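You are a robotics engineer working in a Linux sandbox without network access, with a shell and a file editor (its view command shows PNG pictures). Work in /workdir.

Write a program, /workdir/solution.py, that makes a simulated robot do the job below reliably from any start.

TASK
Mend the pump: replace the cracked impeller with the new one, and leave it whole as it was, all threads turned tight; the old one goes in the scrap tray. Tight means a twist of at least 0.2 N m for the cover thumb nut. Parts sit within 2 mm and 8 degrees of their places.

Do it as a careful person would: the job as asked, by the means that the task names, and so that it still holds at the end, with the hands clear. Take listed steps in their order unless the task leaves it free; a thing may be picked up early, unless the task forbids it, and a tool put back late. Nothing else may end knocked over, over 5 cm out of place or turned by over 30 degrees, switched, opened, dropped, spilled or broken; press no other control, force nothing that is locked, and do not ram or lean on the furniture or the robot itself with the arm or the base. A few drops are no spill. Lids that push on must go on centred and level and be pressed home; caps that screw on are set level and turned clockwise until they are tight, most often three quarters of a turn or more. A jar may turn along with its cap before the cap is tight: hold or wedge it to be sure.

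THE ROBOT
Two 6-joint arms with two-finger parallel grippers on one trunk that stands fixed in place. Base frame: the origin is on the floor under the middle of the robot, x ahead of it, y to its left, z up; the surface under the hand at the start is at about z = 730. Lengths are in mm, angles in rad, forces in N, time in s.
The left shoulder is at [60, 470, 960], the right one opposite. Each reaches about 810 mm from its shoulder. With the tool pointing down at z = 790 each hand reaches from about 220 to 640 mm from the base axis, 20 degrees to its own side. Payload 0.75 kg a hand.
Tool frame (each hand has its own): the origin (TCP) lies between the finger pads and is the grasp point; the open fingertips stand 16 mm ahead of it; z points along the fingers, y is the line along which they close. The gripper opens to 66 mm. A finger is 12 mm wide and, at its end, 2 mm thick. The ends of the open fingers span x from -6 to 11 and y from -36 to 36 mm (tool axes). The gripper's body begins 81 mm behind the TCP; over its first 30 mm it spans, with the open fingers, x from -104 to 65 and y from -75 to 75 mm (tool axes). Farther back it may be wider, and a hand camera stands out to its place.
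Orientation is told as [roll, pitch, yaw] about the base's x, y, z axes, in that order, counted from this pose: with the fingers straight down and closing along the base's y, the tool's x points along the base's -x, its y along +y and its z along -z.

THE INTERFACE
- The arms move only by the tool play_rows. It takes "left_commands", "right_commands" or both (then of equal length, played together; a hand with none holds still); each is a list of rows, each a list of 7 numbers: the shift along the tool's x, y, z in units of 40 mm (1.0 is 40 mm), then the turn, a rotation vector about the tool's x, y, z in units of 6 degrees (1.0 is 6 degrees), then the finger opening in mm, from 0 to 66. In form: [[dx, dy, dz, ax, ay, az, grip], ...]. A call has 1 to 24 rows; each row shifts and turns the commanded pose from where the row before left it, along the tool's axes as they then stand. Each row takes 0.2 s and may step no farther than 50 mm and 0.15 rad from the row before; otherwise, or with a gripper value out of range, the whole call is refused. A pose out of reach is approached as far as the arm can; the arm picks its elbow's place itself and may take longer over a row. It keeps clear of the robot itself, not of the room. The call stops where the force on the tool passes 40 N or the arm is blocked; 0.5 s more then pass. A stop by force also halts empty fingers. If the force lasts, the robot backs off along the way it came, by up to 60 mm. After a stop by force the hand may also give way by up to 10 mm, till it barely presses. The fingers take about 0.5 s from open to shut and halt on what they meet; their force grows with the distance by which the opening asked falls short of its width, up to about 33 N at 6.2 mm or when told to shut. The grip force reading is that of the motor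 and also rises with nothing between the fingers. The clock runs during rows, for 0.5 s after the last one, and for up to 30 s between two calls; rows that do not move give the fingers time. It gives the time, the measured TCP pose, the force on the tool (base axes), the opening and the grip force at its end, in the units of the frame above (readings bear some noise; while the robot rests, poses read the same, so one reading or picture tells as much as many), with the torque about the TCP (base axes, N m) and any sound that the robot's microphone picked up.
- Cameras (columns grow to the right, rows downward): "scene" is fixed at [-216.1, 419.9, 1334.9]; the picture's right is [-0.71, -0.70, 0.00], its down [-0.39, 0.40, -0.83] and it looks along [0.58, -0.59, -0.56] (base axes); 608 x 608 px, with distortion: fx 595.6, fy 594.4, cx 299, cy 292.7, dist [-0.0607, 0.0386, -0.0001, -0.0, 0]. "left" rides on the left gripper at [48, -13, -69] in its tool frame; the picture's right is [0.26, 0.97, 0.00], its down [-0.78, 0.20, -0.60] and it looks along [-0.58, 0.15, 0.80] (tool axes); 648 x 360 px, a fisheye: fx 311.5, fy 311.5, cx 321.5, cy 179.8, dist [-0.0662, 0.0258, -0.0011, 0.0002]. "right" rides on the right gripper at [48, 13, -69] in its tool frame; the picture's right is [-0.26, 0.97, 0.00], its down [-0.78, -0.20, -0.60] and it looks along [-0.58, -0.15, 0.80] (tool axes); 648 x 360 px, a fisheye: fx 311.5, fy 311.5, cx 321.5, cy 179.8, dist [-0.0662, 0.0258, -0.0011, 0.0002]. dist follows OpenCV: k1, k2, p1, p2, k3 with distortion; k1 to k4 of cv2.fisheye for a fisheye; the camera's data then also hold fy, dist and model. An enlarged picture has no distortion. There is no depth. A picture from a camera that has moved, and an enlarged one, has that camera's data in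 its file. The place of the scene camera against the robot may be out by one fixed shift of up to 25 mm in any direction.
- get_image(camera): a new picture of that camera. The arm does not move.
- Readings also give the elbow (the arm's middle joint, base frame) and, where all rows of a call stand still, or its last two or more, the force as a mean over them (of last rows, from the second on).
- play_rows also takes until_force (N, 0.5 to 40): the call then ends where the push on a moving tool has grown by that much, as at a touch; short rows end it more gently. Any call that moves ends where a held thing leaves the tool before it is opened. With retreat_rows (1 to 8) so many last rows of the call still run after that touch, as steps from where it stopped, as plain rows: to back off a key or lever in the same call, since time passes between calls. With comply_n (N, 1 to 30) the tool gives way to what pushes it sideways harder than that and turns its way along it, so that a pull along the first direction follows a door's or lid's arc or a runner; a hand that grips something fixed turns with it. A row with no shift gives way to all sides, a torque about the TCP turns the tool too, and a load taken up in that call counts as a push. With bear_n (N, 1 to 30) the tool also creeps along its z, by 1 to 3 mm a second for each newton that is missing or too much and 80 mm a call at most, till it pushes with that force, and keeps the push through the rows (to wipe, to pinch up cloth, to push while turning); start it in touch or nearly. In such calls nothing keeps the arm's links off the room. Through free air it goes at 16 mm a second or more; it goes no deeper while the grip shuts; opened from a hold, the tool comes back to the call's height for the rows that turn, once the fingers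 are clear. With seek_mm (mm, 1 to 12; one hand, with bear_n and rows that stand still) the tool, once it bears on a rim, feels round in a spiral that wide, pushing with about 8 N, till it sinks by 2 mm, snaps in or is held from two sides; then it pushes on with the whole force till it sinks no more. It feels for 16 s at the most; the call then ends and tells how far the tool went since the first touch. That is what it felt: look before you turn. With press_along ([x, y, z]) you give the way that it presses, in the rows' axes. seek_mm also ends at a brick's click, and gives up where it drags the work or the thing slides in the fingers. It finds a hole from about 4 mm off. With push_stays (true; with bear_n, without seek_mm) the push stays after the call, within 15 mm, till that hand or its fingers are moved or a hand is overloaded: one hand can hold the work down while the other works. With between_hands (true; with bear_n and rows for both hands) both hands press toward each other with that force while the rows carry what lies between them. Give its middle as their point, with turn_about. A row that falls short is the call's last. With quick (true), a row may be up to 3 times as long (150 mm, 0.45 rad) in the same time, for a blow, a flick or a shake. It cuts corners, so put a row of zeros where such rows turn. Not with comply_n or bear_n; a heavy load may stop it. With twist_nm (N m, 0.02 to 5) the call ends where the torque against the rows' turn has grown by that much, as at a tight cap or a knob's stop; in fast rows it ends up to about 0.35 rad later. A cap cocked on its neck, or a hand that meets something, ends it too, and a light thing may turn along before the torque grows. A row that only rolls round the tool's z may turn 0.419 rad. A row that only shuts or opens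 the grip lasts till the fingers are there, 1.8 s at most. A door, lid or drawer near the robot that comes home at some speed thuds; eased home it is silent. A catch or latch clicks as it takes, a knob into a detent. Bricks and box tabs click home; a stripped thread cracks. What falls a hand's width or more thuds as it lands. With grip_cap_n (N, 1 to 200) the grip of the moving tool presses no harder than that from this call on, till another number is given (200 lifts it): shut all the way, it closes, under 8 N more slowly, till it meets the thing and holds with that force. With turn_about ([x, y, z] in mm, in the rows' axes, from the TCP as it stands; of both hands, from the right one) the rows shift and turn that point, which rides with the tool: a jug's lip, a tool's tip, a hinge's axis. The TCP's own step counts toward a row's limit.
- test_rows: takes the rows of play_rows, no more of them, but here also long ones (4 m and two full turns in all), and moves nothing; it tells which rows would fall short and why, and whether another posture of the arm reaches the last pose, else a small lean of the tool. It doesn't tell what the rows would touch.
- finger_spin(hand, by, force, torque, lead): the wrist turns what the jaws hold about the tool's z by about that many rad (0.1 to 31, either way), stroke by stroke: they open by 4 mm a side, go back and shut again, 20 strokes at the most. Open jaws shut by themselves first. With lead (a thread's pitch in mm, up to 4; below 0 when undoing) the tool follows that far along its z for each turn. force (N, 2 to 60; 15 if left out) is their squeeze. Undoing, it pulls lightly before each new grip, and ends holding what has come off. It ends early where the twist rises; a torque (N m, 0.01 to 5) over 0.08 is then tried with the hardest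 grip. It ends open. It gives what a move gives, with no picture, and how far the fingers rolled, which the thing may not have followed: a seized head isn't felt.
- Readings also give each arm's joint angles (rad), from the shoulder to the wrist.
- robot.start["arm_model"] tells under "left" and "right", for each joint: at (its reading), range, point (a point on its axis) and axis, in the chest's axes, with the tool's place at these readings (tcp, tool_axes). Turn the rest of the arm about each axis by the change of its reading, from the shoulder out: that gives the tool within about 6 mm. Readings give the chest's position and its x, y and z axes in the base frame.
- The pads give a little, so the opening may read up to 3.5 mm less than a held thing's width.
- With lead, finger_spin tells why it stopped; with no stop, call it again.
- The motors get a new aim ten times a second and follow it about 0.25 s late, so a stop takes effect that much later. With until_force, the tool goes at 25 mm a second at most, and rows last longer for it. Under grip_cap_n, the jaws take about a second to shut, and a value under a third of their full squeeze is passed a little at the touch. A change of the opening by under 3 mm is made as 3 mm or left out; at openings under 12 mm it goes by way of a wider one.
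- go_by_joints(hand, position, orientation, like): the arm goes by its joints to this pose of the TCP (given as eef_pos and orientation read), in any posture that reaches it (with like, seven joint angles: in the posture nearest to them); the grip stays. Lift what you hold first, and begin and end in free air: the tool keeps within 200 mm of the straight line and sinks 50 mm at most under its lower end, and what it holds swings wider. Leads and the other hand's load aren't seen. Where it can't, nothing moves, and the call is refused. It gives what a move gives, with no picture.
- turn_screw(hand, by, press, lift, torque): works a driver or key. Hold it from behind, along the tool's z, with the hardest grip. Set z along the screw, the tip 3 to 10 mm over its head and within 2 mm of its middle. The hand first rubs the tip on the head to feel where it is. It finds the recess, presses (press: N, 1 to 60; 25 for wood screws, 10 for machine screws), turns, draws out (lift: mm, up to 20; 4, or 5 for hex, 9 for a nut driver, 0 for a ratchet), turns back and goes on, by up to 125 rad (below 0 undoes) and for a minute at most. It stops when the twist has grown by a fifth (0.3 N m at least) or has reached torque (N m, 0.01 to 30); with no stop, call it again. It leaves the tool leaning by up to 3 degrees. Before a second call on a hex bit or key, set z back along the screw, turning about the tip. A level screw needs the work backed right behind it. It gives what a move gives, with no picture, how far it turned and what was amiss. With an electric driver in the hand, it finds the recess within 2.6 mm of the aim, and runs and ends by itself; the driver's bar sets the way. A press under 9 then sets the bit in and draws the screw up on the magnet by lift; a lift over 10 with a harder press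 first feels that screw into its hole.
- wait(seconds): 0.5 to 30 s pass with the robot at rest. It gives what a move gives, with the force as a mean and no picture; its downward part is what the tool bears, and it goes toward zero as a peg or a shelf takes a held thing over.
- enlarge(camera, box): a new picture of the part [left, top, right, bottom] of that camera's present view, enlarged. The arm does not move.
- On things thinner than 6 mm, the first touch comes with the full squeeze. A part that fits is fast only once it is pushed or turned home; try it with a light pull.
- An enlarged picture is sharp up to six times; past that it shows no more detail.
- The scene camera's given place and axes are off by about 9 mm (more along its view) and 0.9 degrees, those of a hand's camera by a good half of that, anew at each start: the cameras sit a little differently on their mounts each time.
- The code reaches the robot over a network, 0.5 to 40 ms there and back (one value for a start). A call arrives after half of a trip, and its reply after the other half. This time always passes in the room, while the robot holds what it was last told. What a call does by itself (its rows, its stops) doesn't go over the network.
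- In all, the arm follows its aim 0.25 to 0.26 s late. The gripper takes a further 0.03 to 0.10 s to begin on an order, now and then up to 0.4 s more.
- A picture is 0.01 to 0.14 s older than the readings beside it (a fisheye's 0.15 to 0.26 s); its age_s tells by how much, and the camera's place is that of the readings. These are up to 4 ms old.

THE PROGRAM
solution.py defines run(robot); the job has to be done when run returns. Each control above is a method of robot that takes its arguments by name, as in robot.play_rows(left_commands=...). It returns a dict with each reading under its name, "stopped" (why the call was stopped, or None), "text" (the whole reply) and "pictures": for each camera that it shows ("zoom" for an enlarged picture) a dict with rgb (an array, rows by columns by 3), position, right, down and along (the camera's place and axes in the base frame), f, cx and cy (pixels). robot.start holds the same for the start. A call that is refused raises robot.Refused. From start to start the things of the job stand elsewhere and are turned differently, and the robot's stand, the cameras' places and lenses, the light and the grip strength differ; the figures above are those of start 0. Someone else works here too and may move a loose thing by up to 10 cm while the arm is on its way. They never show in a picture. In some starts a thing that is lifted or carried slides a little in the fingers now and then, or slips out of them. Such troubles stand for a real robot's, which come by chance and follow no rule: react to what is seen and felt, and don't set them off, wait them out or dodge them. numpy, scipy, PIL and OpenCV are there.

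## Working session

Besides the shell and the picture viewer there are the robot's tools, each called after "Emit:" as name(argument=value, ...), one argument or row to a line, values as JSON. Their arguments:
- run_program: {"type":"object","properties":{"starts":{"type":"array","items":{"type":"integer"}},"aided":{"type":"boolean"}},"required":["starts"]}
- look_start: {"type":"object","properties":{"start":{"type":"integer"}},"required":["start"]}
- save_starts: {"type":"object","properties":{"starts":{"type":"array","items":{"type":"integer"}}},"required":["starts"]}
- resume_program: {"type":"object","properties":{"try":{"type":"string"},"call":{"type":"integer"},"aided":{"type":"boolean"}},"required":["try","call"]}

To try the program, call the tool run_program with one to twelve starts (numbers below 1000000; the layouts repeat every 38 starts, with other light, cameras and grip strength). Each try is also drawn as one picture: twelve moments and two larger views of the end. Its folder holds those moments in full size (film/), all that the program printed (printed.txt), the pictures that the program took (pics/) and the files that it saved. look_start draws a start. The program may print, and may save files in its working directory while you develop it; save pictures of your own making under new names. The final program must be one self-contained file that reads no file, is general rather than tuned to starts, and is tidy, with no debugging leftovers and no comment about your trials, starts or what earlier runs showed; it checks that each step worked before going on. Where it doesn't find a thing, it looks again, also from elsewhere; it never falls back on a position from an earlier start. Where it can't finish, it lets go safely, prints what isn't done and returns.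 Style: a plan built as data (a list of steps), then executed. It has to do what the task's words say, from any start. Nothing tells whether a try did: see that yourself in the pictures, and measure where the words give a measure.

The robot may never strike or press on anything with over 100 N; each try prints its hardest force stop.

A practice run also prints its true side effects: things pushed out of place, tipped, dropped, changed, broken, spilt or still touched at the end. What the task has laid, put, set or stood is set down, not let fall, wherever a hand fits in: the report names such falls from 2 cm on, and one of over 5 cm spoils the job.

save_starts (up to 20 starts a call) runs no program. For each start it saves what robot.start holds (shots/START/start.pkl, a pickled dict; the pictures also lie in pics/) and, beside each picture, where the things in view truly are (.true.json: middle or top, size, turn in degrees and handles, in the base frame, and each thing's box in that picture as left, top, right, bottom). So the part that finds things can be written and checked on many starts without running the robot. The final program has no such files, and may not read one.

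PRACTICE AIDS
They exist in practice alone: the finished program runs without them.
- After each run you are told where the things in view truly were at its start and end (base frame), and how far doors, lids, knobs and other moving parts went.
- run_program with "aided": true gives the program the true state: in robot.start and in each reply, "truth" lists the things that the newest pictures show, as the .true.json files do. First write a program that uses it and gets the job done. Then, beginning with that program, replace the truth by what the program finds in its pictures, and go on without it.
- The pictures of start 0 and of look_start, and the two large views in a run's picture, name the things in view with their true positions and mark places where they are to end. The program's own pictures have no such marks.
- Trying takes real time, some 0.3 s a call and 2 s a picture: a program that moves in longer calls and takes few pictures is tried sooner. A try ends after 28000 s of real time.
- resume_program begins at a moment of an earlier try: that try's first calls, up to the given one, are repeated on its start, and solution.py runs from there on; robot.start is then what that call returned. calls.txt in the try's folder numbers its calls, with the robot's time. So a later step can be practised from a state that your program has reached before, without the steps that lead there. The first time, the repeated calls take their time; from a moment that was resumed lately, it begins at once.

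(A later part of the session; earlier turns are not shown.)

```bash
cd /workdir && awk -F'[][ ]' '$2>=395' runs/022_start0/dev.txt | cut -c1-260
```

```text
[395 617s] screw 4.22 0.09 T(350,99,826 y126 t0) F=[1.6, -2.0, -0.6] M=[-0.27, -0.02, 0.09] open=24.5 ff=33.4 lag=[ -4.  -3.  -3.   4.   5. -12.]
[399 623s]    settled 2 [ 1.02 -0.42  0.08] [ 0.73  0.53 -0.2 ]
[400 625s] grip left thumb nut F=[3.3, -3.0, -0.6] M=[0.1, -0.33, 0.02] open=24.1 ff=33.3 lag=[-1. -3. -3.  3.  6. -3.]
[401 628s] screw 3.33 -0.01 T(350,99,825 y164 t0) F=[0.6, 0.0, -0.8] M=[-0.11, -0.09, -0.01] open=24.1 ff=32.8 lag=[ -1.  -4.  -1.   2.   4. -13.]
[408 638s]    settled 5 [ 0.64  0.06 -0.4 ] [0.63 0.45 0.15]
[409 639s] grip left thumb nut F=[1.5, -0.6, -0.6] M=[0.11, 0.29, -0.01] open=24.8 ff=32.9 lag=[-2. -3. -7.  2. -2. -3.]
[410 643s] screw 2.44 0.07 T(350,99,824 y-158 t0) F=[1.1, -0.7, 0.4] M=[0.02, 0.32, 0.07] open=24.8 ff=33.2 lag=[ -2.  -4.  -7.   2.  -1. -18.]
[412 647s]    settled 0 [ 0.94  0.46 -1.6 ] [ 0.62  0.5  -0.08]
[413 648s] grip left thumb nut F=[1.5, 0.1, -0.3] M=[0.04, 0.26, 0.06] open=24.8 ff=33.3 lag=[ -2.  -4.  -5.   4.  -5. -11.]
[414 652s] screw 1.54 0.06 T(350,99,824 y-118 t0) F=[0.1, -1.7, 0.0] M=[0.15, 0.21, 0.06] open=24.8 ff=33.0 lag=[-1. -4. -6. -0. -4. -6.]
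[419 660s]    settled 3 [ 0.5  -0.66  1.18] [0.97 0.72 0.03]
[420 661s] grip left thumb nut F=[-1.3, 0.4, -0.5] M=[-0.26, 0.08, 0.02] open=24.1 ff=32.6 lag=[-3. -3. -6.  1.  0. -1.]
[421 664s] screw 0.72 0.03 T(350,99,823 y-54 t0) F=[-1.6, 2.2, -0.1] M=[-0.19, -0.08, 0.03] open=24.1 ff=33.5 lag=[ -3.  -4.  -5.  -2.   2. -12.]
[422 665s] screw 0.66 0.05 T(350,99,823 y-74 t0) F=[-1.5, 0.3, -0.9] M=[-0.23, 0.0, 0.05] open=24.1 ff=33.1 lag=[ -3.  -4.  -4.  -0.   0. -16.]
[424 669s]    settled 0 [1.21 0.37 0.28] [ 1.11  0.63 -0.37]
[425 670s] grip left thumb nut F=[-0.6, 0.8, 0.2] M=[-0.13, -0.12, 0.02] open=24.8 ff=32.9 lag=[-1. -3. -5.  3.  1. -7.]
[426 671s] screw 0.6 0.06 T(350,99,823 y-93 t0) F=[-0.8, 2.7, 0.6] M=[-0.16, 0.22, 0.06] open=24.8 ff=32.5 lag=[ -1.  -4.  -5.   3.  -0. -17.]
[427 672s] screw 0.55 0.02 T(350,99,823 y-113 t0) F=[1.4, -0.1, 0.8] M=[0.19, 0.16, 0.02] open=24.8 ff=33.1 lag=[ -1.  -4.  -4.   4.  -0. -11.]
[428 672s] screw 0.49 0.04 T(350,99,822 y-133 t0) F=[1.3, -0.2, 0.2] M=[0.23, 0.34, 0.04] open=24.8 ff=33.4 lag=[ -1.  -4.  -5.   4.   1. -17.]
[429 673s] screw 0.44 0.04 T(350,99,822 y-153 t0) F=[0.9, -1.0, -0.9] M=[0.28, 0.29, 0.04] open=24.8 ff=33.3 lag=[ -1.  -3.  -5.   4.   2. -24.]
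[430 674s] screw 0.38 0.1 T(350,99,822 y-174 t0) F=[3.2, -3.4, 0.7] M=[0.25, 0.24, 0.1] open=24.8 ff=33.7 lag=[ -1.  -3.  -5.   5.   3. -18.]
[431 675s] screw 0.33 0.01 T(350,99,822 y166 t0) F=[3.6, -3.0, 0.6] M=[0.07, 0.15, 0.01] open=24.8 ff=32.7 lag=[ -1.  -2.  -6.   3.   6. -20.]
[432 676s] screw 0.27 0.03 T(350,99,822 y146 t0) F=[3.1, -2.7, -0.4] M=[0.04, 0.16, 0.03] open=24.8 ff=33.0 lag=[ -1.  -3.  -6.   4.   7. -18.]
[433 676s] screw 0.21 0.02 T(350,99,822 y126 t0) F=[2.3, -2.2, -0.3] M=[-0.03, 0.17, 0.02] open=24.8 ff=33.3 lag=[ -1.  -3.  -6.   3.   6. -21.]
[434 677s] screw 0.16 0.01 T(350,99,822 y106 t0) F=[1.3, -1.9, 0.5] M=[-0.14, 0.19, 0.01] open=24.8 ff=33.1 lag=[ -1.  -4.  -5.   1.   5. -16.]
[435 678s] screw 0.1 0.01 T(350,99,822 y85 t0) F=[0.0, -0.7, -0.3] M=[-0.06, 0.16, 0.01] open=24.8 ff=33.0 lag=[ -1.  -4.  -5.   1.   5. -13.]
[436 678s] screw 0.05 0.03 T(350,99,822 y66 t0) F=[1.3, -0.5, 0.0] M=[0.02, 0.15, 0.03] open=24.8 ff=33.1 lag=[ -1.  -4.  -5.  -0.   5. -17.]
[437 679s] screw -0.01 0.08 T(350,99,822 y46 t0) F=[1.8, -2.2, 0.7] M=[0.04, 0.16, 0.08] open=24.8 ff=33.4 lag=[ -1.  -3.  -6.  -0.   5. -21.]
[438 680s] screw -0.06 0.33 T(350,99,822 y27 t0) F=[0.5, -1.2, -0.4] M=[0.02, 0.0, 0.33] open=24.8 ff=33.2 lag=[ -2.  -3.  -6.   1.   3. -37.]
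[439 681s] screw -0.09 0.27 T(350,99,822 y25 t0) F=[1.2, -1.5, -1.1] M=[-0.07, -0.04, 0.27] open=24.8 ff=33.1 lag=[ -1.  -3.  -6.   0.   3. -30.]
[440 681s] screw -0.11 0.18 T(350,99,822 y25 t0) F=[-1.6, 0.6, 0.0] M=[-0.05, -0.06, 0.18] open=24.5 ff=33.1 lag=[ -1.  -4.  -5.  -0.   2. -22.]
[441 682s] screw -0.17 0.53 T(350,99,822 y16 t0) F=[2.2, -1.8, -1.9] M=[0.26, 0.15, 0.53] open=24.5 ff=33.4 lag=[  1.  -3.  -5.   0.   3. -49.]
[442 683s] screw -0.19 0.26 T(350,99,822 y15 t0) F=[3.8, -5.2, -4.7] M=[0.28, -0.03, 0.26] open=24.5 ff=32.5 lag=[  2.  -5.  -3.   3.   8. -27.]
[443 684s] screw -0.21 0.36 T(350,99,822 y15 t0) F=[7.0, -8.8, -3.1] M=[0.29, 0.0, 0.36] open=24.1 ff=32.9 lag=[  2.  -4.  -3.   4.  16. -38.]
[447 691s]    settled 2 [ 0.35  0.27 -0.84] [ 0.62  0.49 -0.37]
[448 692s] grip left thumb nut F=[0.9, -1.6, 0.8] M=[0.07, 0.28, 0.01] open=24.8 ff=33.8 lag=[-2. -1. -7.  2. -1. -2.]
[449 692s] screw -0.24 0.31 T(350,99,822 y15 t0) F=[-0.1, -0.8, -0.4] M=[-0.03, 0.06, 0.31] open=24.8 ff=32.8 lag=[ -2.  -1.  -6.   2.  -1. -35.]
[453 696s] l pump OK 0.75/317 arm [-0.4 -0.4  0.3  0.  -0.  -0. ]  
[453 696s] l seated left thumb nut [-0.01 -0.06  0.16  0.1   0.03  0.01] OK 0.89/155 arm [-0.  0.  0.  0.  0. -0.] (346.4,104.1,815.2 y0.0 t0.1) T(350,99,822 y15 t0)
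[453 696s] DONE screw the left thumb nut on tight cpu 61.05
[453 696s] choose right thumb nut 0.6 ('right', False)
[458 706s] r pump OK 0.80/87 arm [-0.6 -0.3 -0.1  0.  -0.1  0.1]  
[458 706s] r resight right thumb nut OK 0.88/156 arm [ 0.  -0.  -0.2  0.  -0.  -0. ] (416.1,-81.0,730.0 y179.7 t0.0) T(420,-85,737 y-138 t0)
[461 709s] r pump OK 0.83/86 arm [-0.1 -0.2  0.  -0.  -0.   0. ]  
[461 709s] r resight right thumb nut OK 0.79/161 arm [ 0. -0. -0.  0. -0. -0.] (415.9,-81.3,730.0 y179.7 t0.0) T(420,-85,737 y-138 t0)
[465 714s]    settled 3 [ 0.12  0.14 -0.37] [ 0.6  -0.27 -0.3 ]
[466 716s] grip right thumb nut F=[-1.9, -2.6, -0.6] M=[0.06, 0.01, 0.02] open=24.1 ff=33.1 lag=[  1. -11.   8.  -2.  -8.  -4.]
[470 720s] r hold right thumb nut 0.95/156 waist [-0.3 -0.1 10.8] change [0.  0.1 0.3] (410.9,-84.3,843.3 y179.5 t1.6) T(414,-88,850 y-137 t2) open 24.1
[470 720s] r pump OK 0.74/96 arm [-0.2  0.  -0.1 -0.  -0.1  0. ]  
[470 720s] choose right thumb nut 0.0 ('right', False)
[475 730s] r hold right thumb nut 0.90/149 waist [-0.7 -0.2 11.6] change [-0.   0.7  0.1] (347.1,-3.2,840.2 y37.1 t1.1) T(351,-8,848 y80 t0) open 24.1
[475 730s] r pump OK 0.73/365 arm [-0.2 -0.1 -0.4 -0.2 -0.1  0. ]  
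[482 738s]    settled 6 [ 0.31 -0.8  -1.66] [ 0.2  -0.13  0.3 ]
[483 740s]   lower 14.3 [ 0.93  0.98 14.3  -0.09 -0.06 -0.01] T(351,-7,837 y80 t1) F=[1.9, 3.4, 2.5] M=[-0.17, 0.2, 0.0] open=24.1 ff=32.9 lag=[ -3.  -3.  28.   2. -19. -10.]
[484 741s]   lower 13.11 [ 1.11  1.55 13.11  0.12 -0.18  0.38] T(351,-7,835 y81 t1) F=[1.3, 2.2, 1.4] M=[-0.25, 0.07, -0.01] open=24.1 ff=32.8 lag=[ -2.  -3.  27.   4. -17.  -2.]
[485 742s]   lower 11.75 [ 1.28  1.37 11.75  0.19 -0.41 -0.01] T(351,-7,834 y80 t1) F=[-1.7, -3.1, 8.2] M=[-0.13, 0.08, 0.01] open=24.1 ff=32.6 lag=[ -2.   9.  22.   4. -13.  -4.]
[487 744s] r hold right thumb nut 0.88/152 waist [-0.7 -0.2 11.5] change [0.  0.6 0.1] (346.9,-1.7,826.7 y36.8 t1.1) T(351,-7,834 y80 t1) open 24.1
[487 744s] r pump OK 0.80/310 arm [-0.1 -0.1  0.2 -0.1 -0.1 -0. ]  
[490 746s] r hold right thumb nut 0.91/151 waist [-0.7 -0.2 11.6] change [-0.  -0.3  0.1] (346.8,-2.1,832.4 y36.7 t0.4) T(351,-7,840 y80 t1) open 24.1
[490 746s] r pump OK 0.88/276 arm [-0.1  0.  -0.1 -0.1 -0.  -0.1]  
[493 750s]    settled 2 [ 0.03  0.44 -0.33] [-0.28  0.11 -0.25]
[494 752s]   lower 11.32 [ 0.48  0.04 11.32  0.11 -0.25  0.08] T(351,-8,834 y81 t1) F=[-3.3, -4.1, 0.9] M=[-0.23, 0.06, 0.02] open=24.1 ff=33.6 lag=[ 2.  6.  7.  3. -4.  1.]
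[495 753s]   lower 11.52 [ 2.18  0.95 11.52  0.22 -0.36 -0.04] T(352,-7,834 y80 t1) F=[-2.6, -5.1, 5.1] M=[-0.28, 0.13, 0.05] open=24.1 ff=32.9 lag=[  2.   4.  18.   2. -15.  -1.]
[496 754s]   lower 11.4 [ 2.6   0.82 11.4   0.34 -0.88 -0.15] T(352,-6,834 y81 t1) F=[5.9, 8.1, 13.5] M=[-0.27, 0.18, -0.02] open=24.1 ff=33.0 lag=[ 2. 14. 20.  1. -3. -3.]
[498 756s] r hold right thumb nut 0.89/153 waist [-0.7 -0.2 11.4] change [ 0.  -0.5  0.1] (348.1,-1.5,826.6 y36.7 t0.6) T(352,-6,834 y81 t1) open 24.1
[498 756s] r pump OK 0.87/285 arm [ 0.2 -0.1  0.1 -0.  -0.  -0. ]  
[501 758s] r hold right thumb nut 0.92/152 waist [-0.9 -0.3 11.7] change [ 0.  -0.8  0.2] (347.4,-2.4,833.7 y36.6 t0.6) T(352,-7,841 y81 t1) open 24.1
[501 758s] r pump OK 0.87/280 arm [ 0.1  0.   0.  -0.1 -0.   0. ]  
[506 765s]    settled 4 [ 0.44 -0.36 -0.7 ] [-0.11  0.04  0.01]
[507 766s]   lower 11.0 [-0.09  0.09 11.    0.01 -0.1  -0.01] T(351,-9,834 y81 t1) F=[-3.3, -4.7, 0.9] M=[0.16, -0.03, -0.02] open=24.1 ff=33.1 lag=[-1.  4. 13.  2. -4. -3.]
[508 767s]   lower 10.48 [-0.22  0.14 10.48  0.    0.02  0.1 ] T(351,-9,833 y81 t1) F=[-7.7, -9.8, 3.9] M=[-0.06, 0.01, 0.05] open=24.1 ff=33.3 lag=[ -1.   7.  15.   1. -16.  -1.]
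[509 769s]   lower 6.35 [-0.94  0.61  6.35  0.    0.19  0.11] T(350,-9,829 y81 t2) F=[-0.6, 0.6, 2.6] M=[-0.16, 0.16, 0.0] open=24.1 ff=32.8 lag=[ -2.   5.  19.   0. -15.  -2.]
[510 770s]   lower 5.15 [-1.23  0.56  5.15  0.    0.19  0.11] T(350,-9,828 y81 t0) F=[1.8, 3.0, 11.5] M=[-0.28, 0.23, -0.02] open=24.1 ff=32.4 lag=[ -2.   7.  17.   0. -16.  -2.]
[511 772s]   lower 5.18 [-1.17  0.57  5.18  0.01  0.02  0.11] T(350,-9,828 y81 t0) F=[-0.2, 1.7, 15.9] M=[-0.37, 0.19, 0.01] open=24.1 ff=33.0 lag=[ -2.  14.  16.   1. -19.  -2.]
[512 775s] screw 5.11 0.0 T(350,-9,827 y122 t0) F=[-3.0, -3.2, 8.0] M=[-0.27, -0.03, 0.01] open=24.1 ff=33.0 lag=[ -4.  12.  13.   3. -12.   9.]
[514 779s]    settled 0 [-0.81 -1.15  0.61] [-0.92  0.05 -0.59]
[515 780s] grip right thumb nut F=[4.7, 5.4, 1.5] M=[-0.25, 0.13, 0.03] open=24.5 ff=33.5 lag=[  0. -14.  10.   7.  -2.   1.]
[516 784s] screw 4.22 0.03 T(350,-9,826 y159 t0) F=[2.8, 3.8, 0.3] M=[-0.27, -0.08, 0.04] open=24.1 ff=32.6 lag=[ -0. -14.   8.   5.  -1.  11.]
[518 788s]    settled 0 [-0.52 -1.07  0.1 ] [-0.99  0.14 -0.6 ]
[519 789s] grip right thumb nut F=[4.9, 5.3, 1.3] M=[-0.25, 0.04, 0.02] open=24.8 ff=32.9 lag=[  1. -16.  13.   4.  -5.   3.]
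[520 793s] screw 3.33 0.0 T(350,-9,825 y-161 t0) F=[0.2, -1.6, 0.7] M=[-0.2, -0.05, 0.01] open=24.8 ff=33.0 lag=[ -0. -16.  10.   4.  -0.  10.]
[523 798s]    settled 1 [-0.33 -0.15  0.5 ] [-0.9   0.2  -0.49]
[524 800s] grip right thumb nut F=[4.2, 6.8, 0.3] M=[-0.22, 0.1, -0.01] open=24.1 ff=33.1 lag=[  1. -15.  12.   3.  -4.  -1.]
[525 803s] screw 2.44 -0.0 T(350,-9,824 y-119 t0) F=[2.7, 5.0, -1.0] M=[-0.07, -0.23, 0.0] open=24.1 ff=33.3 lag=[  0. -15.  11.   3.  -3.  14.]
[527 807s]    settled 0 [-0.43  0.16 -0.29] [-0.89  0.21 -0.72]
[528 808s] grip right thumb nut F=[4.1, 6.4, 0.7] M=[-0.23, 0.05, 0.06] open=24.5 ff=33.2 lag=[  0. -15.  12.   3.  -4.   5.]
[529 812s] screw 1.54 0.04 T(350,-9,824 y-83 t0) F=[2.0, 3.9, 0.0] M=[-0.1, -0.1, 0.04] open=24.1 ff=33.0 lag=[ -0. -16.  11.   3.  -3.  13.]
[531 816s]    settled 0 [-0.12  0.05 -0.78] [-0.98  0.15 -1.  ]
[532 817s] grip right thumb nut F=[4.4, 6.4, 0.7] M=[-0.3, 0.08, 0.06] open=24.8 ff=32.9 lag=[  1. -15.  12.   3.  -4.   5.]
[533 820s] screw 0.72 0.02 T(350,-9,823 y-23 t0) F=[-5.1, -6.0, 0.1] M=[0.06, -0.25, 0.02] open=24.8 ff=33.1 lag=[ -0. -15.  11.   5.  -2.  15.]
[534 821s] screw 0.66 0.03 T(350,-9,823 y-43 t0) F=[-3.0, -4.1, -0.2] M=[-0.03, -0.24, 0.03] open=24.8 ff=33.2 lag=[ -0. -15.  11.   5.  -3.   8.]
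[536 826s]    settled 0 [-0.97  0.03 -1.39] [-1.02  0.4  -0.95]
[537 827s] grip right thumb nut F=[5.0, 8.0, 1.4] M=[-0.17, 0.14, 0.08] open=24.5 ff=33.4 lag=[ -0. -15.  11.   2.  -3.   3.]
[538 828s] screw 0.6 -0.01 T(350,-9,823 y-62 t0) F=[4.8, 6.8, 2.2] M=[-0.38, -0.03, 0.0] open=24.5 ff=33.2 lag=[  1. -15.  11.   2.  -3.  13.]
[539 828s] screw 0.55 -0.0 T(350,-9,823 y-82 t0) F=[0.5, 2.0, -0.3] M=[-0.11, -0.17, 0.0] open=24.5 ff=33.2 lag=[  1. -15.  12.   2.  -4.  11.]
[540 829s] screw 0.49 0.03 T(350,-9,822 y-102 t0) F=[-4.4, -5.3, 0.2] M=[0.07, -0.14, 0.03] open=24.5 ff=33.1 lag=[  1. -16.  12.   1.  -6.  13.]
[541 830s] screw 0.44 0.05 T(350,-9,822 y-121 t0) F=[0.9, 1.9, 0.3] M=[0.05, -0.08, 0.05] open=24.1 ff=33.2 lag=[  0. -14.  10.   3.  -5.  13.]
[542 830s] screw 0.38 0.03 T(350,-9,822 y-141 t0) F=[3.3, 2.7, 0.8] M=[0.06, -0.11, 0.03] open=24.1 ff=33.2 lag=[  1. -13.   8.   1.  -3.  15.]
[543 831s] screw 0.33 0.06 T(350,-9,822 y-161 t0) F=[0.3, 1.1, -0.7] M=[0.18, -0.33, 0.06] open=24.1 ff=32.7 lag=[  1. -13.   7.   0.  -3.  12.]
[544 832s] screw 0.27 0.02 T(350,-9,822 y-180 t0) F=[-3.5, -3.8, 0.9] M=[0.15, -0.36, 0.02] open=24.1 ff=33.5 lag=[  1. -13.   8.   0.  -4.  15.]
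[545 833s] screw 0.21 -0.01 T(350,-9,822 y160 t0) F=[2.6, 4.2, 5.7] M=[-0.35, -0.02, 0.0] open=24.1 ff=32.8 lag=[  0. -12.   6.   1.  -2.  11.]
[546 833s] screw 0.16 -0.01 T(350,-9,822 y140 t0) F=[-0.1, 1.2, -0.1] M=[-0.33, -0.19, 0.0] open=24.1 ff=33.1 lag=[ -0. -13.   7.   0.  -2.  14.]
[547 834s] screw 0.1 0.03 T(350,-9,822 y120 t0) F=[-0.7, 1.2, -0.1] M=[-0.41, -0.19, 0.04] open=24.1 ff=33.1 lag=[ -1. -14.   8.   2.  -4.  14.]
[548 835s] screw 0.05 0.05 T(350,-9,822 y100 t0) F=[-0.6, 0.7, -0.2] M=[-0.38, -0.05, 0.06] open=24.1 ff=32.9 lag=[ -1. -13.   8.   1.  -3.  13.]
[549 836s] screw -0.01 0.13 T(350,-9,822 y81 t0) F=[-0.6, 1.1, 0.1] M=[-0.39, 0.06, 0.14] open=24.1 ff=32.8 lag=[ -1. -15.  10.   1.  -4.  18.]
[550 836s] screw -0.06 0.37 T(350,-9,822 y65 t0) F=[-2.7, -3.2, -0.2] M=[-0.06, -0.05, 0.37] open=24.1 ff=33.0 lag=[ -1. -14.   9.   1.  -2.  34.]
[551 837s] screw -0.09 0.46 T(350,-9,822 y60 t0) F=[-2.6, -1.7, -0.7] M=[-0.17, 0.04, 0.46] open=24.1 ff=32.8 lag=[ -1. -15.  10.  -1.  -3.  37.]
[555 841s] r pump OK 0.88/320 arm [-0.2 -0.1  0.2 -0.1 -0.2 -0.1]  
[555 841s] r seated right thumb nut [-0.09 -0.01  0.04 -0.07  0.    0.04] OK 0.83/157 arm [-0. -0.  0. -0.  0. -0.] (346.4,-3.8,815.0 y0.0 t0.1) T(350,-9,822 y60 t0)
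[555 841s] DONE screw the right thumb nut on tight cpu 64.64
[556 844s] DONE move the hands clear cpu 64.65
```

```bash
cd /workdir && tail -60 runs/022_start1/dev.txt | cut -c1-220; cat dv.py; cat t8.py mont.py
```

```text
[196 344s] choose cracked impeller 4.09 ('left', array([374.85, 104.33, 734.01]))
[199 348s] l hold cracked impeller 0.72/244 waist [ 2.8 -0.  12.6] change [0.1 0.  0.1] (375.6,105.0,847.5 y-13.4 t0.1) T(378,122,869 y-13 t0) open 16.7
[199 348s] l pump no 0.58/206 arm [-0.1 -0.  -0.2  0.  -0.  -0. ]  
[199 348s] l resight scrap tray no 0.29/53 arm [0. 0. 0. 0. 0. 0.] (375.2,103.8,730.0 y2.4 t0.0) T(427,122,741 y2 t0)
[199 348s] l spot scrap tray [415. 128.] OK 0.61/109 arm [ 0.1  0.1  0.3  0.1  0.  -0. ] (421.8,115.3,730.0 y2.1 t0.0) T(427,122,741 y2 t0)
[199 348s] l spot scrap tray [471. 116.] no 0.28/101 arm [ 0.  0. -0. -0.  0. -0.] (471.8,108.3,730.0 y2.7 t0.0) T(427,122,741 y2 t0)
[199 348s] l spot scrap tray [363. 104.] no 0.37/62 arm [ 0.  0.  0. -0.  0.  0.] (360.8,94.2,730.0 y90.9 t0.0) T(427,122,741 y2 t0)
[199 348s] choose cracked impeller 4.18 ('left', array([421.81, 115.3 , 734.04]))
[202 352s] l hold cracked impeller 0.78/264 waist [ 2.7 -0.  13.4] change [ 0.  -0.1 -0.1] (419.6,115.0,845.9 y2.1 t0.3) T(422,132,868 y2 t1) open 16.7
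[202 352s] l pump OK 0.68/172 arm [-0.1 -0.1 -0.2  0.1  0.   0. ]  
[202 352s] l resight scrap tray no 0.96/51 arm [ 0.2  0.1 -0.2 -0.   0.  -0. ] (423.5,105.8,730.1 y2.6 t0.0) T(427,122,741 y2 t0)
[202 352s] l spot scrap tray [416. 113.] no 0.91/52 arm [-0.  -0.   0.1  0.  -0.  -0. ] (424.5,105.3,730.0 y2.9 t0.0) T(427,122,741 y2 t0)
[202 352s] l spot scrap tray [382.  67.] no 0.09/48 arm [ 0. -0.  0.  0.  0. -0.] (389.8,72.2,730.0 y-41.2 t0.0) T(427,122,741 y2 t0)
[202 352s] l spot scrap tray [450. 159.] no 0.05/59 arm [-0.  0. -0. -0. -0.  0.] (439.2,163.7,730.0 y-27.5 t0.0) T(427,122,741 y2 t0)
[202 352s] TROUBLE put the cracked impeller in the scrap tray the scrap tray is not where it was
[207 358s] l hold cracked impeller 0.71/263 waist [ 2.8 -0.1 13. ] change [-0.2  0.   0.1] (396.4,139.2,861.5 y-1.2 t8.4) T(401,154,883 y-1 t9) open 16.7
[207 358s] l pump OK 0.74/107 arm [ 0.1  0.2  0.1 -0.1  0.1 -0. ]  
[207 358s] l spot scrap tray [368. 124.] OK 0.61/71 arm [-0.   0.   0.1 -0.  -0.   0. ] (366.2,104.8,730.0 y0.3 t0.0) T(427,122,741 y2 t0)
[207 358s] l spot scrap tray [402.  78.] no 0.42/79 arm [ 0. -0.  0.  0. -0. -0.] (414.7,84.0,730.0 y92.5 t0.0) T(427,122,741 y2 t0)
[207 358s] choose cracked impeller 3.96 ('left', array([366.24, 104.84, 734.03]))
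[210 362s] l hold cracked impeller 0.77/264 waist [ 2.6 -0.2 12.9] change [-0.1  0.3  0.1] (367.2,103.3,847.0 y0.2 t0.2) T(369,120,869 y0 t0) open 16.7
[210 362s] l pump no 0.48/281 arm [-0.1  0.  -0.1  0.  -0.   0. ]  
[210 362s] l resight scrap tray no 0.43/49 arm [ 0.1  0.  -0.  -0.   0.   0. ] (366.6,103.7,730.0 y2.1 t0.0) T(427,122,741 y2 t0)
[210 362s] l spot scrap tray [408. 129.] no 0.31/92 arm [ 0.  0.  0.  0.  0. -0.] (412.4,118.4,730.0 y92.2 t0.0) T(427,122,741 y2 t0)
[210 362s] l spot scrap tray [356. 105.] no 0.40/44 arm [ 0.  0. -0.  0.  0.  0.] (357.0,103.1,730.0 y2.5 t0.0) T(427,122,741 y2 t0)
[210 362s] l spot scrap tray [464. 141.] no 0.03/140 arm [ 0.  0. -0. -0.  0. -0.] (463.7,134.1,730.0 y31.9 t0.0) T(427,122,741 y2 t0)
[210 362s] TROUBLE put the cracked impeller in the scrap tray the scrap tray is not where it was
[215 368s] l hold cracked impeller 0.79/265 waist [ 2.8 -0.  12.8] change [ 0.2 -0.4 -0.1] (344.4,131.3,864.3 y-7.0 t8.2) T(349,146,885 y-7 t9) open 16.7
[215 368s] l pump OK 0.72/132 arm [-0.  -0.1 -0.1 -0.   0.  -0. ]  
[215 368s] l spot scrap tray [454. 142.] no 0.46/60 arm [-0.  0. -0. -0.  0.  0.] (426.9,113.4,730.0 y10.7 t0.0) T(427,122,741 y2 t0)
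[218 373s] l hold cracked impeller 0.73/261 waist [ 2.7 -0.  13. ] change [-0.1  0.1  0.1] (336.2,86.6,864.2 y73.0 t8.5) T(341,105,885 y73 t9) open 16.7
[218 373s] l pump OK 0.83/501 arm [ 0.3  0.2 -0.8  0.2  0.1  0.1]  
[218 373s] l spot scrap tray [436.  68.] no 0.24/64 arm [-0.  0. -0.  0. -0.  0.] (437.0,69.0,730.0 y-33.3 t0.0) T(427,122,741 y2 t0)
[221 380s] l hold cracked impeller 0.81/263 waist [ 2.7 -0.1 13. ] change [ 0.  -0.2  0.1] (387.3,132.7,859.0 y-87.1 t8.4) T(388,147,880 y-87 t10) open 16.7
[221 380s] l pump OK 0.60/248 arm [ 0.2 -0.1 -0.1 -0.1  0.1 -0.1]  
[221 380s] l spot scrap tray [442. 114.] OK 0.83/71 arm [ 0. -0.  0. -0.  0.  0.] (433.7,115.3,730.0 y92.3 t0.0) T(427,122,741 y2 t0)
[221 380s] l spot scrap tray [466.  62.] no 0.10/116 arm [-0. -0. -0. -0.  0.  0.] (452.1,70.8,730.0 y62.4 t0.0) T(427,122,741 y2 t0)
[221 380s] l spot scrap tray [396. 148.] no 0.05/36 arm [ 0. -0. -0.  0.  0. -0.] (402.5,142.7,730.0 y51.3 t0.0) T(427,122,741 y2 t0)
[221 380s] l spot scrap tray [500. 108.] no 0.50/98 arm [ 0. -0.  0. -0.  0.  0.] (488.3,107.2,730.0 y1.7 t0.0) T(427,122,741 y2 t0)
[221 380s] choose cracked impeller 3.92 ('left', array([433.7 , 115.33, 734.  ]))
[224 386s] l hold cracked impeller 0.77/265 waist [ 2.7  0.  13.1] change [ 0.   0.1 -0.1] (433.2,115.0,845.6 y2.0 t0.2) T(436,132,867 y2 t1) open 16.7
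[224 386s] l pump OK 0.74/277 arm [ 0.1  0.1 -0.1 -0.   0.1  0.1]  
[224 386s] l resight scrap tray no 0.45/52 arm [ 0. -0.  0.  0. -0. -0.] (433.9,115.4,730.0 y92.2 t0.0) T(427,122,741 y2 t0)
[224 386s] l spot scrap tray [432. 119.] no 0.93/48 arm [-0.  -0.   0.1  0.  -0.   0. ] (424.8,105.3,730.0 y-177.0 t0.0) T(427,122,741 y2 t0)
[224 386s] l spot scrap tray [404.  69.] no 0.15/52 arm [ 0.  0. -0.  0. -0. -0.] (403.8,73.4,730.0 y138.3 t0.0) T(427,122,741 y2 t0)
[224 386s] l spot scrap tray [460. 169.] no 0.07/84 arm [ 0. -0.  0.  0.  0. -0.] (469.4,170.7,730.0 y101.6 t0.0) T(427,122,741 y2 t0)
[224 386s] TROUBLE put the cracked impeller in the scrap tray the scrap tray is not where it was
[229 392s] l hold cracked impeller 0.74/264 waist [ 2.7 -0.  13.1] change [-0.1  0.2  0.1] (408.1,138.0,861.1 y-0.9 t8.6) T(412,153,882 y-1 t9) open 16.7
[229 392s] l pump OK 0.69/127 arm [ 0.2  0.   0.1 -0.   0.1  0. ]  
[229 392s] l spot scrap tray [376. 110.] OK 0.71/67 arm [-0.1 -0.   0.2  0.   0.  -0. ] (382.2,104.4,730.0 y-178.6 t0.0) T(427,122,741 y2 t0)
[229 392s] l spot scrap tray [410.  64.] no 0.34/73 arm [-0. -0.  0.  0. -0. -0.] (415.3,78.1,730.0 y92.7 t0.0) T(427,122,741 y2 t0)
[229 392s] l spot scrap tray [428. 134.] no 0.29/70 arm [ 0.   0.  -0.1 -0.   0.   0. ] (422.8,122.3,730.0 y-176.6 t0.0) T(427,122,741 y2 t0)
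[229 392s] choose cracked impeller 3.94 ('left', array([382.21, 104.4 , 734.04]))
[232 396s] l hold cracked impeller 0.78/262 waist [ 2.7 -0.1 13. ] change [-0.1 -0.1  0. ] (383.0,103.8,847.9 y1.6 t0.3) T(385,121,869 y2 t0) open 16.7
[232 396s] l pump no 0.45/228 arm [-0.   0.1 -0.1  0.   0.   0. ]  
[232 396s] l resight scrap tray no 0.52/46 arm [ 0.  0. -0.  0.  0.  0.] (382.3,104.3,730.0 y-178.0 t0.0) T(427,122,741 y2 t0)
[232 396s] l spot scrap tray [396. 122.] no 0.35/91 arm [ 0. -0.  0.  0.  0. -0.] (410.7,116.7,730.0 y93.9 t0.0) T(427,122,741 y2 t0)
[232 396s] l spot scrap tray [362.  76.] no 0.39/60 arm [-0. -0.  0.  0. -0. -0.] (361.0,93.3,730.0 y-87.9 t0.0) T(427,122,741 y2 t0)
[232 396s] l spot scrap tray [452. 134.] no 0.05/86 arm [ 0.  0. -0. -0.  0. -0.] (444.2,119.1,730.0 y144.2 t0.0) T(427,122,741 y2 t0)
[232 396s] TROUBLE put the cracked impeller in the scrap tray the scrap tray is not where it was
import glob,json,pickle,sys,copy,time
from mont import mont
def say(*a): pass
for f in sorted(glob.glob('src/[a-y]_*.py')): exec(compile(open(f).read(),f,'exec'))
np.set_printoptions(precision=2,suppress=True,linewidth=200)
def loadraw(f):
    d=json.load(open(f[:-4]+'.json')); d['rgb']=cv2.imread(f)[...,::-1].copy(); return d
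def loadpic(f):
    d=loadraw(f); p=Picture(d); p.raw=d['rgb']; return p
def loadlog(d):
    f=open(d+'/log.pkl','rb'); L=[]
    while True:
        try: e=pickle.load(f)
        except Exception: break
        L+= e if isinstance(e,list) else [e]
    return L
class FakeRobot:
    def __init__(s,d,L=None):
        s.start=dict((L or loadlog(d))[0]['r']); s.start['pictures']={h:loadraw(f'{d}/pics/000_{h}.png') for h in('left','right','scene')}
shifted=placed
def draw(p,fits,sc=2,box=None):
    im=cv2.resize(p.raw[...,::-1],None,fx=sc,fy=sc,interpolation=cv2.INTER_CUBIC)
    for f in fits:
        if not hasattr(f,'misses'): continue
        px=p.project(carry(f.pose,f.edges.points))
        for q,m,c in zip(px,f.misses,f.clear):
            cv2.circle(im,tuple(np.round(((q+.5)*sc-.5)*16).astype(int)),16,(0,255,0) if c>.25 and abs(m)<1.2 else (255,0,255),-1,cv2.LINE_AA,4)
    if box: im=im[box[1]*sc:box[3]*sc,box[0]*sc:box[2]*sc]
    return im
def classim(p):
    pal=np.array([[160,160,160],[0,200,255],[255,80,0],[0,0,255],[0,0,0],[0,0,0],[0,0,0],[0,0,0]],np.float32)
    return (p.colours@pal).clip(0,255).astype(np.uint8)
def plot(series,size=(520,400),title=''):
    im=np.full((size[1],size[0],3),255,np.uint8); A=np.vstack([np.c_[x,y] for x,y in series]); lo,hi=A.min(0),A.max(0); hi=np.maximum(hi,lo+1e-9)
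    f=lambda p:(int(45+(p[0]-lo[0])/(hi[0]-lo[0])*(size[0]-60)),int(size[1]-25-(p[1]-lo[1])/(hi[1]-lo[1])*(size[1]-45)))
    for k in(0,1):
        st=10**np.floor(np.log10((hi[k]-lo[k])/2)); st*=1 if (hi[k]-lo[k])/st<10 else 2
        for v in np.arange(np.ceil(lo[k]/st),hi[k]/st)*st:
            a,b=(lo.copy(),hi.copy()); a[k]=b[k]=v; cv2.line(im,f(a),f(b),(120,)*3 if abs(v)<1e-9 else (225,)*3)
            cv2.putText(im,'%g'%round(v,5),(f(a)[0]-10,size[1]-8) if k==0 else (2,f(a)[1]+4),0,.38,(0,0,0))
    C=[(255,0,0),(0,140,0),(0,0,255),(200,0,200),(0,160,200),(0,0,0),(160,160,0),(100,100,255)]
    for i,(x,y) in enumerate(series):
        for p in zip(x,y): cv2.circle(im,f(p),2,C[i%8],-1)
    cv2.putText(im,title,(50,13),0,.45,(0,0,0)); return im
def logpic(e):
    v=list(e['pics'].values())[0]; d=dict(v,rgb=cv2.imdecode(v['rgb'],1)); p=Picture(d); p.raw=d['rgb']; return p
def wire(p,polys,pose,im=None,sc=1,col=(0,255,0)):
    if im is None: im=cv2.resize(p.raw[...,::-1],None,fx=sc,fy=sc,interpolation=cv2.INTER_CUBIC)
    for P in polys:
        px=(p.project(carry(pose,P))+.5)*sc-.5
        cv2.polylines(im,[np.round(px*16).astype(np.int32)],True,col,1,cv2.LINE_AA,4)
    return im
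def ring(o,z): return np.c_[o,np.full(len(o),z)]
def fake(L):
    R=FakeRobot.__new__(FakeRobot); R.start=dict(L[0]['r']); R.start['pictures']={k:dict(v,rgb=cv2.imdecode(v['rgb'],1)) for k,v in L[0]['pics'].items()}; return R
def tpose(t): return upright(np.array(t['centre'])-[0,0,t['size'][2]/2],np.radians(t['yaw']+90))
def joblog(d):
    L=loadlog(d); job=Job(fake(L)); return {e['n']:e for e in L},job
def at(job,L,n):
    "the job's state when picture n was taken"
    e=L[n]; st=e['state']
    for t,d in zip(job.things,st['things']): vars(t).update(d)
    for a,d in zip(job.arms,st['arms']):
        vars(a).update(d); a.held=next((t for t in job.things if t.name==d['held']),None)
    return job.arms[e['kw']['camera']=='right'],logpic(e)
for _n in('report','report_hold','truth_of','brief','dev_done'): globals()[_n]=lambda *a:''
import sys
from dv import *
L=loadlog('runs/'+sys.argv[1]); ims=[]
for n in sys.argv[4:]:
    e=L[int(n)]
    for k,v in e['pics'].items():
        im=cv2.imdecode(v['rgb'],1)[...,::-1].copy(); cv2.putText(im,n,(8,25),0,.8,(0,255,255),2); ims.append(im)
mont(ims,'v/a.png',int(sys.argv[2]),int(sys.argv[3]))
import sys,cv2,numpy as np
def mont(files,out,cols,w=None):
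    ims=[cv2.imread(f) if isinstance(f,str) else f for f in files]
    if w: ims=[cv2.resize(i,(w,int(i.shape[0]*w/i.shape[1])),interpolation=cv2.INTER_AREA if w<i.shape[1] else cv2.INTER_CUBIC) for i in ims]
    H=max(i.shape[0] for i in ims);W=max(i.shape[1] for i in ims)
    rows=(len(ims)+cols-1)//cols
    o=np.zeros((rows*H,cols*W,3),np.uint8)
    for k,i in enumerate(ims):
        o[k//cols*H:k//cols*H+i.shape[0],k%cols*W:k%cols*W+i.shape[1]]=i
    cv2.imwrite(out,o)
if __name__=='__main__':
    mont(sys.argv[4:],sys.argv[1],int(sys.argv[2]),int(sys.argv[3]) or None)
```

```bash
cd /workdir && python mont.py v/a.png 2 900 runs/022_start1/fit0199.jpg runs/022_start1/fit0202.jpg runs/022_start1/fit0207.jpg runs/022_start1/fit0221.jpg; sed -n 1,30p runs/022_start1/dev.txt | cut -c1-200; grep -n "scrap tray" runs/022_start1/dev.txt | head -12 | cut -c1-200
```

```text
[0 0s] l spot pump [ 650. -276.] no 0.00/0 arm [0. 0. 0. 0. 0. 0.] (650.0,-276.0,730.0 y0.0 t0.0) 
[0 0s] l spot pump [650.  -2.] no 0.16/195 arm [-1.   3.6  1.2 -0.5  0.3 -1.1] (647.3,-6.0,729.9 y90.2 t0.0) 
[0 0s] r spot pump [650. -66.] no 0.25/282 arm [ 4.6  1.   1.6 -0.6  1.2 -0.2] (653.6,-64.8,729.8 y-67.3 t0.1) 
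[0 0s] r spot pump [ 578. -180.] no 0.25/366 arm [ 0.5  2.   4.6 -0.2  1.2 -0.6] (575.7,-182.2,730.0 y-62.3 t0.0) 
[0 0s] r spot pump [ 590. -380.] no 0.15/132 arm [-0.6  6.8  1.1 -1.1  0.3 -1.4] (588.6,-386.5,729.7 y-39.5 t0.1) 
[0 0s] r spot pump [414. -42.] OK 0.87/328 arm [ 7.2 -9.1 -2.9  0.7 -3.3 -1. ] (441.3,-30.1,731.4 y-2.2 t0.1) 
[4 14s] r spot pump [441. -26.] OK 0.91/513 arm [-3.6  0.1  5.6  0.5 -0.8 -0.1] (447.6,-22.1,730.1 y-2.1 t0.1) 
[4 14s] r spot pump [451.  22.] no 0.10/490 arm [-0.  -2.  -0.8 -0.2  0.1  0.3] (444.0,23.9,730.0 y-1.3 t0.0) 
[7 19s] r pump OK 0.91/532 arm [ 0.7 -1.5  0.4  0.1 -0.2 -2.2]  
[7 19s] r spot new impeller [400.  36.] no 0.23/85 arm [ 0. -0. -0. -0. -0. -0.] (404.5,26.6,730.0 y-22.9 t0.0) T(301,-92,752 y-142 t0)
[7 19s] r spot new impeller [446. -72.] no 0.85/11 arm [ 0. -0.  0. -0. -0. -0.] (452.7,-65.3,730.0 y21.6 t0.0) T(301,-92,752 y-142 t0)
[7 19s] r spot new impeller [394. -12.] no 0.49/78 arm [-0. -0. -0. -0.  0.  0.] (393.9,-15.1,730.0 y-0.4 t0.0) T(301,-92,752 y-142 t0)
[7 19s] r spot new impeller [336. 338.] no 0.00/0 arm [0. 0. 0. 0. 0. 0.] (336.0,338.0,730.0 y0.0 t0.0) T(301,-92,752 y-142 t0)
[7 19s] r spot scrap tray [458. 124.] no 0.28/39 arm [ 0. -0. -0. -0. -0.  0.] (443.2,113.5,730.0 y87.8 t0.0) T(427,122,741 y2 t0)
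[10 26s] r pump OK 0.88/600 arm [-0.4 -0.3  1.1 -0.1 -0.1 -0.1]  
[10 26s] r spot new impeller [ 650. -220.] no 0.18/107 arm [ 0.  0. -0.  0. -0.  0.] (653.5,-217.5,730.0 y-11.1 t0.0) T(301,-92,752 y-142 t0)
[10 26s] r spot new impeller [ 650. -144.] no 0.24/115 arm [-0. -0.  0. -0.  0. -0.] (661.7,-159.8,730.0 y21.1 t0.0) T(301,-92,752 y-142 t0)
[10 26s] r spot new impeller [ 630. -212.] no 0.19/113 arm [-0. -0.  0. -0.  0. -0.] (646.0,-215.4,730.0 y-30.3 t0.0) T(301,-92,752 y-142 t0)
[10 26s] r spot new impeller [442. -72.] no 0.86/6 arm [-0. -0. -0.  0.  0. -0.] (446.2,-62.2,730.0 y26.0 t0.0) T(301,-92,752 y-142 t0)
[10 26s] r spot scrap tray [456. 116.] no 0.38/47 arm [-0. -0. -0. -0.  0. -0.] (456.0,105.1,730.0 y-0.3 t0.0) T(427,122,741 y2 t0)
[10 26s] r spot scrap tray [428.  66.] no 0.43/27 arm [-0.  0.  0.  0.  0.  0.] (434.7,75.2,730.0 y92.2 t0.0) T(427,122,741 y2 t0)
[10 26s] r spot scrap tray [468. 172.] no 0.07/73 arm [-0. -0.  0. -0.  0. -0.] (470.7,171.1,730.0 y-44.1 t0.0) T(427,122,741 y2 t0)
[14 36s] l pump OK 0.86/578 arm [-15.6 -13.6  -1.1  -1.1   0.2   2.6]  
[14 36s] l spot new impeller [ 300. -108.] OK 0.83/181 arm [-0.  0. -0.  0.  0.  0.] (299.3,-109.3,730.0 y-21.9 t0.0) T(301,-92,752 y-142 t0)
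[14 36s] l spot new impeller [396. -32.] no 0.48/36 arm [ 0.  0.  0.  0. -0.  0.] (408.9,-30.0,730.0 y12.4 t0.0) T(301,-92,752 y-142 t0)
[14 36s] l spot new impeller [450.  26.] no 0.75/13 arm [ 0. -0. -0. -0.  0. -0.] (456.1,18.7,730.0 y-1.1 t0.0) T(301,-92,752 y-142 t0)
[14 36s] l spot new impeller [ 650. -220.] no 0.17/97 arm [ 0.  0.  0.  0. -0.  0.] (650.9,-217.1,730.0 y-18.9 t0.0) T(301,-92,752 y-142 t0)
[14 36s] l spot scrap tray [456.  98.] no 0.34/93 arm [-0. -0. -0. -0.  0. -0.] (455.8,105.8,730.0 y1.5 t0.0) T(427,122,741 y2 t0)
[14 36s] l spot scrap tray [468. 154.] no 0.03/78 arm [ 0. -0. -0. -0.  0.  0.] (464.5,149.1,730.0 y27.3 t0.0) T(427,122,741 y2 t0)
[14 36s] l spot scrap tray [410.  64.] no 0.42/67 arm [-0.  0.  0.  0. -0. -0.] (426.2,76.7,730.0 y2.1 t0.0) T(427,122,741 y2 t0)
14:[7 19s] r spot scrap tray [458. 124.] no 0.28/39 arm [ 0. -0. -0. -0. -0.  0.] (443.2,113.5,730.0 y87.8 t0.0) T(427,122,741 y2 t0)
20:[10 26s] r spot scrap tray [456. 116.] no 0.38/47 arm [-0. -0. -0. -0.  0. -0.] (456.0,105.1,730.0 y-0.3 t0.0) T(427,122,741 y2 t0)
21:[10 26s] r spot scrap tray [428.  66.] no 0.43/27 arm [-0.  0.  0.  0.  0.  0.] (434.7,75.2,730.0 y92.2 t0.0) T(427,122,741 y2 t0)
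22:[10 26s] r spot scrap tray [468. 172.] no 0.07/73 arm [-0. -0.  0. -0.  0. -0.] (470.7,171.1,730.0 y-44.1 t0.0) T(427,122,741 y2 t0)
28:[14 36s] l spot scrap tray [456.  98.] no 0.34/93 arm [-0. -0. -0. -0.  0. -0.] (455.8,105.8,730.0 y1.5 t0.0) T(427,122,741 y2 t0)
29:[14 36s] l spot scrap tray [468. 154.] no 0.03/78 arm [ 0. -0. -0. -0.  0.  0.] (464.5,149.1,730.0 y27.3 t0.0) T(427,122,741 y2 t0)
30:[14 36s] l spot scrap tray [410.  64.] no 0.42/67 arm [-0.  0.  0.  0. -0. -0.] (426.2,76.7,730.0 y2.1 t0.0) T(427,122,741 y2 t0)
31:[14 36s] l spot scrap tray [468.  42.] no 0.07/126 arm [-0. -0. -0. -0.  0. -0.] (473.0,48.0,730.0 y53.0 t0.0) T(427,122,741 y2 t0)
33:[17 45s] l spot scrap tray [420. 108.] OK 0.99/135 arm [-0.   0.1  0.   0.   0.   0. ] (423.8,104.1,730.1 y2.2 t0.0) T(427,122,741 y2 t0)
34:[17 45s] l spot scrap tray [368.  84.] no 0.34/104 arm [-0.  0.  0.  0.  0.  0.] (364.1,92.0,730.0 y92.5 t0.0) T(427,122,741 y2 t0)
35:[17 45s] l spot scrap tray [374. 142.] no 0.15/123 arm [-0.  0. -0.  0.  0.  0.] (362.8,127.6,730.0 y92.1 t0.0) T(427,122,741 y2 t0)
36:[17 45s] l spot scrap tray [470.  80.] no 0.31/108 arm [-0.  0.  0.  0.  0.  0.] (479.7,96.3,730.0 y92.3 t0.0) T(427,122,741 y2 t0)
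```

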